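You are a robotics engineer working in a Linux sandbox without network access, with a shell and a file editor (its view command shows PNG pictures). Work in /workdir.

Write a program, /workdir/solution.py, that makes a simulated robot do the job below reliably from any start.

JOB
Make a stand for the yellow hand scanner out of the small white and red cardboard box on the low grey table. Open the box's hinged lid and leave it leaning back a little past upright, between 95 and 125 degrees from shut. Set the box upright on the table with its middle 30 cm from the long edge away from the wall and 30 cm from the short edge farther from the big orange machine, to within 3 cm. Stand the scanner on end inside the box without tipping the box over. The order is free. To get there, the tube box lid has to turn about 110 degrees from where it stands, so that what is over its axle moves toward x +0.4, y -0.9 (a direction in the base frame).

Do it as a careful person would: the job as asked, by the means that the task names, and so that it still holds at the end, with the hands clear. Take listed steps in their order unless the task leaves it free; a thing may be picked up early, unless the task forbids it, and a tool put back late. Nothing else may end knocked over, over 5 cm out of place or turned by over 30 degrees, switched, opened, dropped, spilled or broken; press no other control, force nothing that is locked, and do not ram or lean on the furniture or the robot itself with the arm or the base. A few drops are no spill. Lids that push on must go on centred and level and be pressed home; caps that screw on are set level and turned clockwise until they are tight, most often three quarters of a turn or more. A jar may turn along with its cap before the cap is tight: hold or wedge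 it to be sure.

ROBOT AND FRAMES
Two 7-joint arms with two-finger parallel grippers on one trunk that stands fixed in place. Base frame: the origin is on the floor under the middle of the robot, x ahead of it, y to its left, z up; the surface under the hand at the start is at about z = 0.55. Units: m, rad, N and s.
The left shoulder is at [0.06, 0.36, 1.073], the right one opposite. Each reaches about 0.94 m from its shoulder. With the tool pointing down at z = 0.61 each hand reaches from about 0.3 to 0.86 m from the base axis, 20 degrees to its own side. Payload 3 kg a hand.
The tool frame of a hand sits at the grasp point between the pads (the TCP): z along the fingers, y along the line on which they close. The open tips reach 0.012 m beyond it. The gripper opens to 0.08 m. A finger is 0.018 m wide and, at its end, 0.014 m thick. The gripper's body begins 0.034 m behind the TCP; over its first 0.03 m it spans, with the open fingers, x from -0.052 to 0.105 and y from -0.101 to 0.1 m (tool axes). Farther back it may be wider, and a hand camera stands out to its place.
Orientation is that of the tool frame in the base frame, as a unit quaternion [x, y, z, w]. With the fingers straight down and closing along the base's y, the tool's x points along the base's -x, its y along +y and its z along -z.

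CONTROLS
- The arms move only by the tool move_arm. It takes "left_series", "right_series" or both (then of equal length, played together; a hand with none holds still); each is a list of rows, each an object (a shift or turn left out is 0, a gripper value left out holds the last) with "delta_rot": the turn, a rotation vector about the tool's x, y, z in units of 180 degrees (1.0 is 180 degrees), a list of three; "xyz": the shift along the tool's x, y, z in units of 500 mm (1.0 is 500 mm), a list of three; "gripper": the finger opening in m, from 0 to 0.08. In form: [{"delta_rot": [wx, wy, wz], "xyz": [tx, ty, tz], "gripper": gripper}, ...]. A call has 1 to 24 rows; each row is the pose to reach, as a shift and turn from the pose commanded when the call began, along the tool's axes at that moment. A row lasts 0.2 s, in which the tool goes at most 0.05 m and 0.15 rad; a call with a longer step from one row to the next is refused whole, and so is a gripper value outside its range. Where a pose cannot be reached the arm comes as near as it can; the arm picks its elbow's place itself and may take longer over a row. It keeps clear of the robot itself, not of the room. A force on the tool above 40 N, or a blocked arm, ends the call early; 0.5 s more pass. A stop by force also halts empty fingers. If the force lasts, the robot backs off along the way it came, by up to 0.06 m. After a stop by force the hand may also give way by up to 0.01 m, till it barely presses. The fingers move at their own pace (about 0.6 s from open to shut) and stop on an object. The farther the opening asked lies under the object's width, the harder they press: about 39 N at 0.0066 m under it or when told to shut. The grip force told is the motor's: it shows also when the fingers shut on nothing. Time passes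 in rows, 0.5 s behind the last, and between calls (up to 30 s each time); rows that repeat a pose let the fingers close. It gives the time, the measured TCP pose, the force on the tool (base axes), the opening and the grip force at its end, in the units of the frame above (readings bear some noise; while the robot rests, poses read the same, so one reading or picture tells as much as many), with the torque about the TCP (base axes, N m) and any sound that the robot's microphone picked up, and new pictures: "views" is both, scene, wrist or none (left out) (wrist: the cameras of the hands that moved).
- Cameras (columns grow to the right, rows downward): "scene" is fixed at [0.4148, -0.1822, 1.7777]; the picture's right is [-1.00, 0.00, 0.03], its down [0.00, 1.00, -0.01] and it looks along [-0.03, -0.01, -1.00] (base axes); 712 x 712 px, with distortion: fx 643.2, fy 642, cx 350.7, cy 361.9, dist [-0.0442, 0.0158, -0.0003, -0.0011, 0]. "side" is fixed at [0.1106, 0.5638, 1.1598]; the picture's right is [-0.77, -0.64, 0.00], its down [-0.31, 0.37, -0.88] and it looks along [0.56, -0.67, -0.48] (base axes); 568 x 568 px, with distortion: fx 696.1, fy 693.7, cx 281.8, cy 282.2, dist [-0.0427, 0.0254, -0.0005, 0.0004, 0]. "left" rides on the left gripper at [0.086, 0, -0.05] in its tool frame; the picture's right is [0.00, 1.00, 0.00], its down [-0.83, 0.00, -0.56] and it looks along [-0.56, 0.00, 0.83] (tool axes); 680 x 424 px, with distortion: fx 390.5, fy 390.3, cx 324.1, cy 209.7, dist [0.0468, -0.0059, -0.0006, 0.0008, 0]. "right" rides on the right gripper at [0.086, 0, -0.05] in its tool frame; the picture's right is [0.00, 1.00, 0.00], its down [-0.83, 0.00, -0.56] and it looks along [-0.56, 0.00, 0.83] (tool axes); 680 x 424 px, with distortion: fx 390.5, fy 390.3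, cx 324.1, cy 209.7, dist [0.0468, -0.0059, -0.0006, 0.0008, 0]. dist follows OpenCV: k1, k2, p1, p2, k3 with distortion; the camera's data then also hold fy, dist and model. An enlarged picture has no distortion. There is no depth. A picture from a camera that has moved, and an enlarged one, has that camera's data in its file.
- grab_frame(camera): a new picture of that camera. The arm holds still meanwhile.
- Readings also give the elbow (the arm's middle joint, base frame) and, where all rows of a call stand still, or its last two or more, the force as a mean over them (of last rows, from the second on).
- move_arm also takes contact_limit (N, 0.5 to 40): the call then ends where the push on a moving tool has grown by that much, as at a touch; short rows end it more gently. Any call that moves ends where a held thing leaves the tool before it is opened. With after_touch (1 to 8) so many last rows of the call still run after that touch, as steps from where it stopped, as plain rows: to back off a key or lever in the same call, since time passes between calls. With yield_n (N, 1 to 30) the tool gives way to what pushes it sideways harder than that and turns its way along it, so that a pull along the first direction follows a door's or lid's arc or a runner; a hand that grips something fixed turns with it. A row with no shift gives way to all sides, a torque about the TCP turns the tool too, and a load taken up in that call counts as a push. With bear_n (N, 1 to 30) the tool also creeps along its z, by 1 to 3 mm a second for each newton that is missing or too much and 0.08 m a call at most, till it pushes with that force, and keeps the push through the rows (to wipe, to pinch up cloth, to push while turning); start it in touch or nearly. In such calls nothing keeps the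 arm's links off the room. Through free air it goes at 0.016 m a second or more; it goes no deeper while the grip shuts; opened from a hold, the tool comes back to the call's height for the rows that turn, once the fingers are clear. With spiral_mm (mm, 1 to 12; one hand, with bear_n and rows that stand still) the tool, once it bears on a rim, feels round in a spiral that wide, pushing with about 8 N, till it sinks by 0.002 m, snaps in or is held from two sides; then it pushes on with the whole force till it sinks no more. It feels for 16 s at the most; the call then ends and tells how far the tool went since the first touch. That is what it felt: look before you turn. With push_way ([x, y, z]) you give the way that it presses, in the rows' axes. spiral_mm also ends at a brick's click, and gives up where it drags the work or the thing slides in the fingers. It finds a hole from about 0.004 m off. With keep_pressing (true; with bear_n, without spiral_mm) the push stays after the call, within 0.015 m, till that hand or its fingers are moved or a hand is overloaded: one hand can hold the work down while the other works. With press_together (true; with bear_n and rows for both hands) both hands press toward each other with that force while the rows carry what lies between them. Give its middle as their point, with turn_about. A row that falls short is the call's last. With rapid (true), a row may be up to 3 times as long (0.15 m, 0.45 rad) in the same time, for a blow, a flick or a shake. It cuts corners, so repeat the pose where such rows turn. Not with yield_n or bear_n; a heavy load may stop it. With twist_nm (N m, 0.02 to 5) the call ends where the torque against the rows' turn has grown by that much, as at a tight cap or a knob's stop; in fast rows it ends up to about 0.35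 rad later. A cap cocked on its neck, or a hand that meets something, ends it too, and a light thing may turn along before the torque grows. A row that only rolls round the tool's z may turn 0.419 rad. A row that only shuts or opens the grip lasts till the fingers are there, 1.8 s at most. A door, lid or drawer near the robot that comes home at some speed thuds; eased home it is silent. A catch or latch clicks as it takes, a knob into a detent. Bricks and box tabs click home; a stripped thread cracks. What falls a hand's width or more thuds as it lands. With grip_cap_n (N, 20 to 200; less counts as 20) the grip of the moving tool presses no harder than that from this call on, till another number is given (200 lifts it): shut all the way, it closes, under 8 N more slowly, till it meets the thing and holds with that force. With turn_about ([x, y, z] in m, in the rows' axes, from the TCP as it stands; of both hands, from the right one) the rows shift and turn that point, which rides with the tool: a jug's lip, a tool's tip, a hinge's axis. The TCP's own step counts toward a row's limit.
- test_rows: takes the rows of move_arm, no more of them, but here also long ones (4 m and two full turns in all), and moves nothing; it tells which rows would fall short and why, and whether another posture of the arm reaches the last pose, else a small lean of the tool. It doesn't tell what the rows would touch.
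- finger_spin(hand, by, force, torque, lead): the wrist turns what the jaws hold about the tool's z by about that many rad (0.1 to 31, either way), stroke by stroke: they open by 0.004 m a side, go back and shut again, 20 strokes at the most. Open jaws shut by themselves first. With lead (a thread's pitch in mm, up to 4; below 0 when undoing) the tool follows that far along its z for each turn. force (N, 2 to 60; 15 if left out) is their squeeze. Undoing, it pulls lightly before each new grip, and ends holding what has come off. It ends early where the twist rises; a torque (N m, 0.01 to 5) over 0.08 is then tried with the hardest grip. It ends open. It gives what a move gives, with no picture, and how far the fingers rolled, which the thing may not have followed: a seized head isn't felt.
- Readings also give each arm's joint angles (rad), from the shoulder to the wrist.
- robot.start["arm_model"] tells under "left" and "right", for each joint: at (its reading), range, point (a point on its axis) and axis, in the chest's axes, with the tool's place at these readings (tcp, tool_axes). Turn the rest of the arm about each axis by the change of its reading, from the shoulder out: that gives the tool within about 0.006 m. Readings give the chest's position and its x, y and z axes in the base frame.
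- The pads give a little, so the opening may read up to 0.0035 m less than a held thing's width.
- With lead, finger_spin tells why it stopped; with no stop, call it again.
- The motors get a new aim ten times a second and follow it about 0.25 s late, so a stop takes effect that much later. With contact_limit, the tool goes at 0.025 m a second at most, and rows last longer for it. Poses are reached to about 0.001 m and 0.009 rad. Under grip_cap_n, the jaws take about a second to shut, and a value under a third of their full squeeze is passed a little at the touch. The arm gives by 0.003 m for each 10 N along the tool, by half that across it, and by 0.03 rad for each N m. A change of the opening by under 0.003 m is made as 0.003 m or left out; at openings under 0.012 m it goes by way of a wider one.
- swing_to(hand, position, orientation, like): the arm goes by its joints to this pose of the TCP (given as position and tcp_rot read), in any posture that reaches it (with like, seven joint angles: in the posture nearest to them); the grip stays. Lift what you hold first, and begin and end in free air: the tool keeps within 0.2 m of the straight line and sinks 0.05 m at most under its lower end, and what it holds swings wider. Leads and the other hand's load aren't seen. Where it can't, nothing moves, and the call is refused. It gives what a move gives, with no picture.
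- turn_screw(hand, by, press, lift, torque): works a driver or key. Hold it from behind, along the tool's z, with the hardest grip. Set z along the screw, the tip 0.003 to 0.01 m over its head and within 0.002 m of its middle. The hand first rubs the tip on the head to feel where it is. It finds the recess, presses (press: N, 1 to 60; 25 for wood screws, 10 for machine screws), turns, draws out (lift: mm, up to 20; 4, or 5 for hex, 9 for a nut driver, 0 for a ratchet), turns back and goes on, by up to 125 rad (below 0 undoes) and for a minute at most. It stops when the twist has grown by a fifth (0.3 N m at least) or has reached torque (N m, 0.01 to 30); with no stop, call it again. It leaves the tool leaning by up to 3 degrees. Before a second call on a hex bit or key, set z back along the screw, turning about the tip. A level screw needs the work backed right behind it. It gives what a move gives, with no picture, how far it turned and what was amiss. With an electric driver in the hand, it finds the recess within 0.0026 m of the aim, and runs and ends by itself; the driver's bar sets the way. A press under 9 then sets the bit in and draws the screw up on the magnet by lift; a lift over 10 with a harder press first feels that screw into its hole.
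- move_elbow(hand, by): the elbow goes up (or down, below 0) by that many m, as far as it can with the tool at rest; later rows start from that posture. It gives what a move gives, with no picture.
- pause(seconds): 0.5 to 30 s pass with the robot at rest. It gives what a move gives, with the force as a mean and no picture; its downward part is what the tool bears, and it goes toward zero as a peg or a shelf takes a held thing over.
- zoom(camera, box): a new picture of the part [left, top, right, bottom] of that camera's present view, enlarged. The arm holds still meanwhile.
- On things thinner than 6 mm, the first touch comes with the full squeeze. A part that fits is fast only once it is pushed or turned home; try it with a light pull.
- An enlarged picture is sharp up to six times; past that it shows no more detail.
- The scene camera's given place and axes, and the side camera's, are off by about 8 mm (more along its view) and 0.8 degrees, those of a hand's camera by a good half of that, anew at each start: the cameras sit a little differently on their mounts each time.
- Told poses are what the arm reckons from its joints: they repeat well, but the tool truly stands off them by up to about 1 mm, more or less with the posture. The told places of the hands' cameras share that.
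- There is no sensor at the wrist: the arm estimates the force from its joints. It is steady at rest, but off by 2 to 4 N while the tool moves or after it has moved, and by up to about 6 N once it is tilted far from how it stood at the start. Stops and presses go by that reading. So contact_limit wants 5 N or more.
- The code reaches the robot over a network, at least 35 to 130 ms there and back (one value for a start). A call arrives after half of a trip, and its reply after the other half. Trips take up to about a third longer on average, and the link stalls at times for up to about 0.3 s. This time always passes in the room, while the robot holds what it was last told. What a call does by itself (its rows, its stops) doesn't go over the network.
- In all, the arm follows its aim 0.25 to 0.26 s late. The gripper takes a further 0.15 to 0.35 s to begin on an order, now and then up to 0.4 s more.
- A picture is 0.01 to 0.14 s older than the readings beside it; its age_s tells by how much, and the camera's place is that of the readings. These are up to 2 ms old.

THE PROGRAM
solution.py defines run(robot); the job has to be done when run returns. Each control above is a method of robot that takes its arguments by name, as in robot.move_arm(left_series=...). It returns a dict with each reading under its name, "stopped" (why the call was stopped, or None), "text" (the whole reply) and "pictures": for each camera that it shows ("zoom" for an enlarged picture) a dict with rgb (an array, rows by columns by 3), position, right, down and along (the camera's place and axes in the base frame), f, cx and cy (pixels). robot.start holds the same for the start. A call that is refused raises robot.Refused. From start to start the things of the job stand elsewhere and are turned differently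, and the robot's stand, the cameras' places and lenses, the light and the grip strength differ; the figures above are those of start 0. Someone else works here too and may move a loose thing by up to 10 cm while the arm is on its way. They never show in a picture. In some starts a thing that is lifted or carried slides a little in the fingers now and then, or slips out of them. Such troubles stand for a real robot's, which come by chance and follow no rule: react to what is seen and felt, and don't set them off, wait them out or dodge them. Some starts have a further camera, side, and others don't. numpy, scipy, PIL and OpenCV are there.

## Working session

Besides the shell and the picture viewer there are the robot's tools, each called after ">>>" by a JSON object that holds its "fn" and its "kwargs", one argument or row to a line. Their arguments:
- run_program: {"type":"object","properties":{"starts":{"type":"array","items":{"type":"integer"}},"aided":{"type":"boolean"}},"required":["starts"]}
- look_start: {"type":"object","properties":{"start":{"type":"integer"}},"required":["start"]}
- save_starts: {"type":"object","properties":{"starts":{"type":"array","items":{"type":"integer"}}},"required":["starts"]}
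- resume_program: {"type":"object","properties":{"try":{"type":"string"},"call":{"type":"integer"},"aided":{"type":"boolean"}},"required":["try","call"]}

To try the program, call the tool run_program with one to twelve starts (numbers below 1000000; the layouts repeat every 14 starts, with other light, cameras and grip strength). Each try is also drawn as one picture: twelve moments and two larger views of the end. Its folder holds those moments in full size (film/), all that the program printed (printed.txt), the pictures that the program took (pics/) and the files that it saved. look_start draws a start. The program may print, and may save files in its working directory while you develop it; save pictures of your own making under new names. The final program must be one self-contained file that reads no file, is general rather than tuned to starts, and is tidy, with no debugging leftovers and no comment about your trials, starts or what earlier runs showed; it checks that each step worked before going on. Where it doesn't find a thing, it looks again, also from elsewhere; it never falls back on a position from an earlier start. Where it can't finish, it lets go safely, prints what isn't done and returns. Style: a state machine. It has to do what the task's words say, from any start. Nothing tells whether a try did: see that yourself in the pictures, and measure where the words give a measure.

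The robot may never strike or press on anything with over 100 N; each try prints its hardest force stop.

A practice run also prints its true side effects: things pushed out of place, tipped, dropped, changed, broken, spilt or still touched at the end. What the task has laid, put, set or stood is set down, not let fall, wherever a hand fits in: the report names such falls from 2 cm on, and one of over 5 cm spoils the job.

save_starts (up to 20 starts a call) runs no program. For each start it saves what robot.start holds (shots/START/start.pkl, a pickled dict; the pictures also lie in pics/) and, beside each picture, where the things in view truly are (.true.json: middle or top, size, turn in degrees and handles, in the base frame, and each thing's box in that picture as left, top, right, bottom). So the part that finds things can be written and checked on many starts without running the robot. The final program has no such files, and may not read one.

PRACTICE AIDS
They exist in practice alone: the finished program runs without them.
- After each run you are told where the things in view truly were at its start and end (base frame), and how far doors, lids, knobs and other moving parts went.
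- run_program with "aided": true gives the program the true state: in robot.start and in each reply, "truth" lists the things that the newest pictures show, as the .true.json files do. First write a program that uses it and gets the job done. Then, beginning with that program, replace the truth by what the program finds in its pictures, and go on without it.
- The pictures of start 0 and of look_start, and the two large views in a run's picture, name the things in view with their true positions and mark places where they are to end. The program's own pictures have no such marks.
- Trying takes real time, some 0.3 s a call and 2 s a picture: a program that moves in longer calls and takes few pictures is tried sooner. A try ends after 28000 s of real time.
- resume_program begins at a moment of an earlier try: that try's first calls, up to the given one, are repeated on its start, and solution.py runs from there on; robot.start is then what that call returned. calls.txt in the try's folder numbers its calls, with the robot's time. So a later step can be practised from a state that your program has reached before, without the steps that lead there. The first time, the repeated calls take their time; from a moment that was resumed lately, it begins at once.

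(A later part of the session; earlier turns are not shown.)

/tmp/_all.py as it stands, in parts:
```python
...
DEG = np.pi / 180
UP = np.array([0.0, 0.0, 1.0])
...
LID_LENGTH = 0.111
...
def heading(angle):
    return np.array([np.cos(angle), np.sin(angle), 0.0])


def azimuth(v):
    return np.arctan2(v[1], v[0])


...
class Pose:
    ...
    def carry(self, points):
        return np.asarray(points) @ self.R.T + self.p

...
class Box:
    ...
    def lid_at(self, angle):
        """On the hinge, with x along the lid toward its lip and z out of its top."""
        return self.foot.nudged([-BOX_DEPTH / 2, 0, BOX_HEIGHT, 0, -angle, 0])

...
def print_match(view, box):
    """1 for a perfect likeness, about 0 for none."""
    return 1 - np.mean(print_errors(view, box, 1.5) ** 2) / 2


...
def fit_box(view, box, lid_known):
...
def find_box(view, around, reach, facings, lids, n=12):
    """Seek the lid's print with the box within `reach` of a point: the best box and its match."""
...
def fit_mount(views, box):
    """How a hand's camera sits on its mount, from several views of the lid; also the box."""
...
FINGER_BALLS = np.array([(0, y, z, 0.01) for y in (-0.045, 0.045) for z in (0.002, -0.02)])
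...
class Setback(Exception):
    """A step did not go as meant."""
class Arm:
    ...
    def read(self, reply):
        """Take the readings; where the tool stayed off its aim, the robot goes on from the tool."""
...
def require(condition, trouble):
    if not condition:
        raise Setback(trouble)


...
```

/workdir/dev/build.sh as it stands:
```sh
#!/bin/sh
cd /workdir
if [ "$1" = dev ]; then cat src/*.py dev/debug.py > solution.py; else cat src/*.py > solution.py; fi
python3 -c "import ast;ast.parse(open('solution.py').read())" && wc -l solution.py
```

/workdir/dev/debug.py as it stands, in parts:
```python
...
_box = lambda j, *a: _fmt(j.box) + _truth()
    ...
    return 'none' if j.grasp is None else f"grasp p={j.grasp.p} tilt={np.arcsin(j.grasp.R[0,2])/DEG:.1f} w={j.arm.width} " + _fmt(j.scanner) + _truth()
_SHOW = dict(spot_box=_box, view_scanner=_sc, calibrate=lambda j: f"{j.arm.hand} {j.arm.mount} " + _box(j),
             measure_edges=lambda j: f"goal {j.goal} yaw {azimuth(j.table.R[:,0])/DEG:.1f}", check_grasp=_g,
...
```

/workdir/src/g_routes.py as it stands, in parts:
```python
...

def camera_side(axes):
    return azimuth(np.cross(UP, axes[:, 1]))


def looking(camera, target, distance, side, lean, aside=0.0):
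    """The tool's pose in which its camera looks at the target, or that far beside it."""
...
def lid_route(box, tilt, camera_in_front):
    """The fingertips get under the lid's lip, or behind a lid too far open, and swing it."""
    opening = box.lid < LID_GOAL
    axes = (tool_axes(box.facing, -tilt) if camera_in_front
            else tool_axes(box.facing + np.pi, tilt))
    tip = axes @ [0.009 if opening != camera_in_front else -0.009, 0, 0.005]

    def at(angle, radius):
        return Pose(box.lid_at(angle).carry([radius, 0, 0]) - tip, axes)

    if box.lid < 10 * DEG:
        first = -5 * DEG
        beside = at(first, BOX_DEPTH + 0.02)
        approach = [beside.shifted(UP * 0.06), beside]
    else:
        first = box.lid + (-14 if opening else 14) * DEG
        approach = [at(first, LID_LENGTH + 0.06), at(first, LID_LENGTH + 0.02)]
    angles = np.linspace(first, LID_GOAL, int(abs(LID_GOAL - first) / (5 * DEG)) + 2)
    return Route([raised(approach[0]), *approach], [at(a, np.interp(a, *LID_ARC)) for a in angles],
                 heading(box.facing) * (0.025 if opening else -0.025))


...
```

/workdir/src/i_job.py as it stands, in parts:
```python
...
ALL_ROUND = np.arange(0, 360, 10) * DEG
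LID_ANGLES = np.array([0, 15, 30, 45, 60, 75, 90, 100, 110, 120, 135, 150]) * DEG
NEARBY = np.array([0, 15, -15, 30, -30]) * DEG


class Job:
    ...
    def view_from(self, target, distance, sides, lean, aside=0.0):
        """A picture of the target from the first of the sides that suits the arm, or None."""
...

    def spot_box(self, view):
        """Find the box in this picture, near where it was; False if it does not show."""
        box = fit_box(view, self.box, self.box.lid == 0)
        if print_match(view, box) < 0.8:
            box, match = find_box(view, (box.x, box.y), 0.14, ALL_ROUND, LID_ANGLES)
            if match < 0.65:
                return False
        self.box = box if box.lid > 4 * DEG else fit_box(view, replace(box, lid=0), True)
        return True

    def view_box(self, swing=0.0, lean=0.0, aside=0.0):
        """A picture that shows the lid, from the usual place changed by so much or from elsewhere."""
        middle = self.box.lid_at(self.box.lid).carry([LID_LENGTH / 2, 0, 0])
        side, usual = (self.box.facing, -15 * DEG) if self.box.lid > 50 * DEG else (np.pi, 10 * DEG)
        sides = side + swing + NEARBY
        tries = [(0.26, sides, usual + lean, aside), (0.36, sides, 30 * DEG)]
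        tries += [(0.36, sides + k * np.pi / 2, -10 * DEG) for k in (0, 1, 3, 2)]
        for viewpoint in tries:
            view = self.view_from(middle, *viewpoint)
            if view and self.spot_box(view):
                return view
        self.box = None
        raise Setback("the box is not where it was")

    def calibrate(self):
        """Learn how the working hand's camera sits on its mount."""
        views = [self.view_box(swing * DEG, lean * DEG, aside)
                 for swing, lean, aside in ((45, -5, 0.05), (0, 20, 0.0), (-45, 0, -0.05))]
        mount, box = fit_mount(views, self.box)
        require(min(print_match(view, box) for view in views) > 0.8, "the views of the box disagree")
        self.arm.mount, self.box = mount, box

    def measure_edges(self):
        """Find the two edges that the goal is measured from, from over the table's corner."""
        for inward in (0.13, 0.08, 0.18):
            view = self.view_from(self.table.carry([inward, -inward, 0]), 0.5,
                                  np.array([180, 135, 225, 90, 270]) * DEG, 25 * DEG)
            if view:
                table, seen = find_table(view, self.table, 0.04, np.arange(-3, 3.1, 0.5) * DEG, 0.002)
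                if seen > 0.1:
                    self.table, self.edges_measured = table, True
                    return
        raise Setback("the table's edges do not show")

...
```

View /workdir/view/v.png

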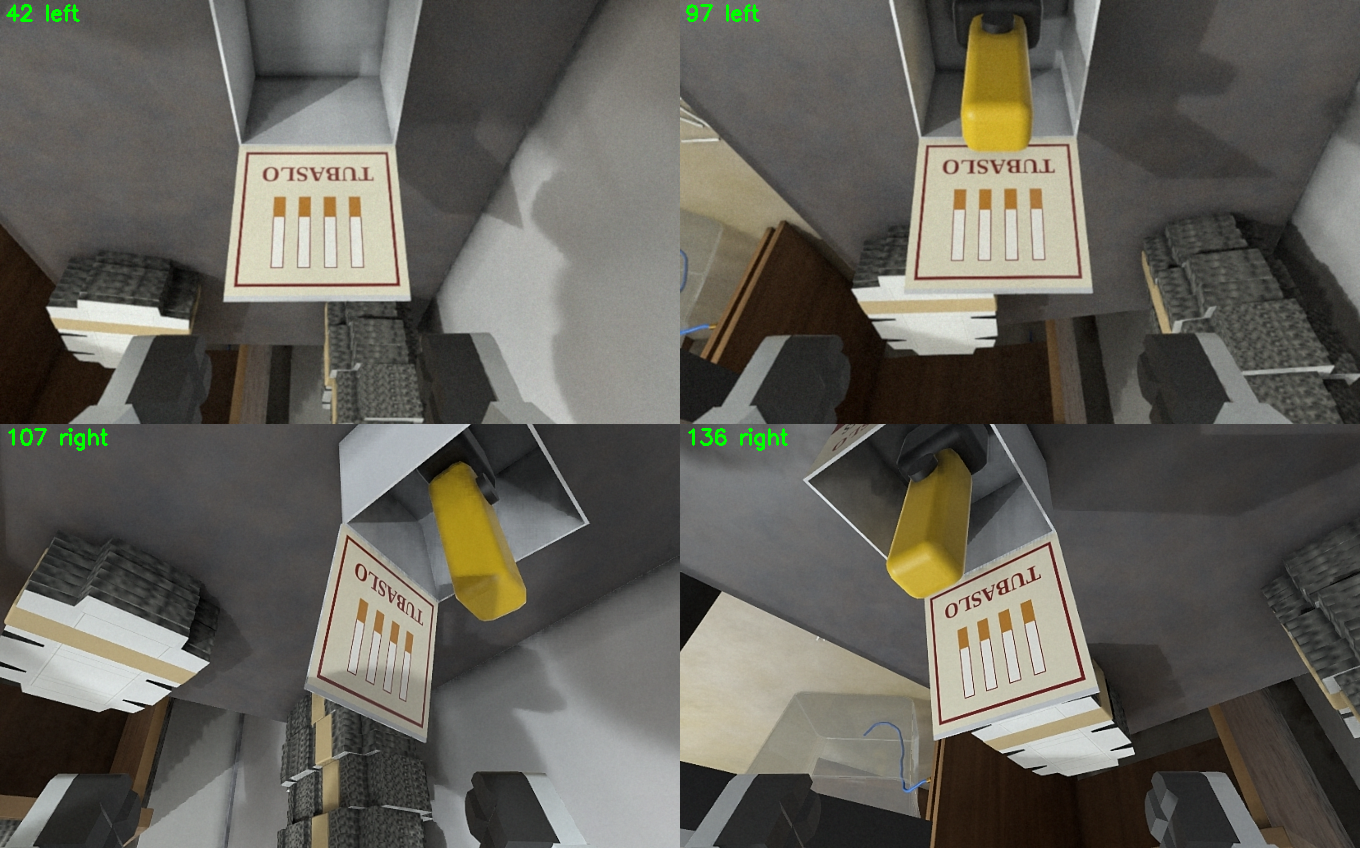

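```bash
cd /workdir && python3 - <<'E'
import re
p='src/i_job.py'; s=open(p).read()
a=s.index('    def spot_box(self, view):'); b=s.index('    def measure_edges')
s=s[:a]+'''    def spot_box(self, view):
        """Seek the box in this picture, near where it was; True if it shows clearly."""
        box = fit_box(view, self.box, self.box.lid == 0)
        if print_match(view, box) < CLEAR_MATCH:
            found = find_box(view, (box.x, box.y), 0.14, ALL_ROUND, LID_ANGLES)[0]
            box = max(box, found or box, key=partial(print_match, view))
        if box.lid < 4 * DEG:
            box = fit_box(view, replace(box, lid=0), True)
        match = print_match(view, box)
        if match > 0.65:
            self.box = box
        return match > CLEAR_MATCH

    def view_box(self, swings=(40, -40), lean=0, aside=0.0):
        """A picture that shows the lid, from the usual place changed by so much or from elsewhere."""
        tries = [(0.26, swings, lean, aside), (0.3, np.negative(swings), 10, 0.0), (0.36, swings, 30, 0.0),
                 *((0.36, [swing], -10, 0.0) for swing in (0, 90, -90, 180))]
        for distance, swings, lean, aside in tries:
            middle = self.box.lid_at(self.box.lid).carry([LID_LENGTH / 2, 0, 0])
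            side, usual = (self.box.facing, -10) if self.box.lid > 50 * DEG else (np.pi, 10)
            sides = [side + swing * DEG + near for near in NEARBY for swing in swings]
            view = self.view_from(middle, distance, sides, (usual + lean) * DEG, aside)
            if view and self.spot_box(view):
                return view
        self.box = None
        raise Setback("the box is not where it was")

    def calibrate(self):
        """Learn how the working hand's camera sits on its mount."""
        views = [self.view_box([45], -5, 0.05), self.view_box([0], 20), self.view_box([-45], 0, -0.05)]
        mount, box = fit_mount(views, self.box)
        require(min(print_match(view, box) for view in views) > 0.8, "the views of the box disagree")
        self.arm.mount, self.box = mount, box

'''+s[b:]
s=s.replace("NEARBY = np.array([0, 15, -15, 30, -30]) * DEG\n","NEARBY = np.array([0, 15, -15, 30, -30]) * DEG\nCLEAR_MATCH = 0.85\n")
open(p,'w').write(s)
p='src/g_routes.py'; s=open(p).read()
s=s.replace("heading(box.facing) * (0.025 if opening else -0.025))","heading(box.facing) * (0.025 if opening else -0.025), FINGER_BALLS * [1, 0.7, 1, 1])")
s=s.replace('''def camera_side(axes):
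    return azimuth(np.cross(UP, axes[:, 1]))


''','')
open(p,'w').write(s)
p='dev/debug.py'; s=open(p).read()
s=s.replace("_SHOW = dict(spot_box=_box,","_SHOW = dict(spot_box=lambda j, v: f'm={print_match(v, j.box):.2f} ' + _box(j),")
open(p,'w').write(s)
E
dev/build.sh dev
```

```text
1487 solution.py
```

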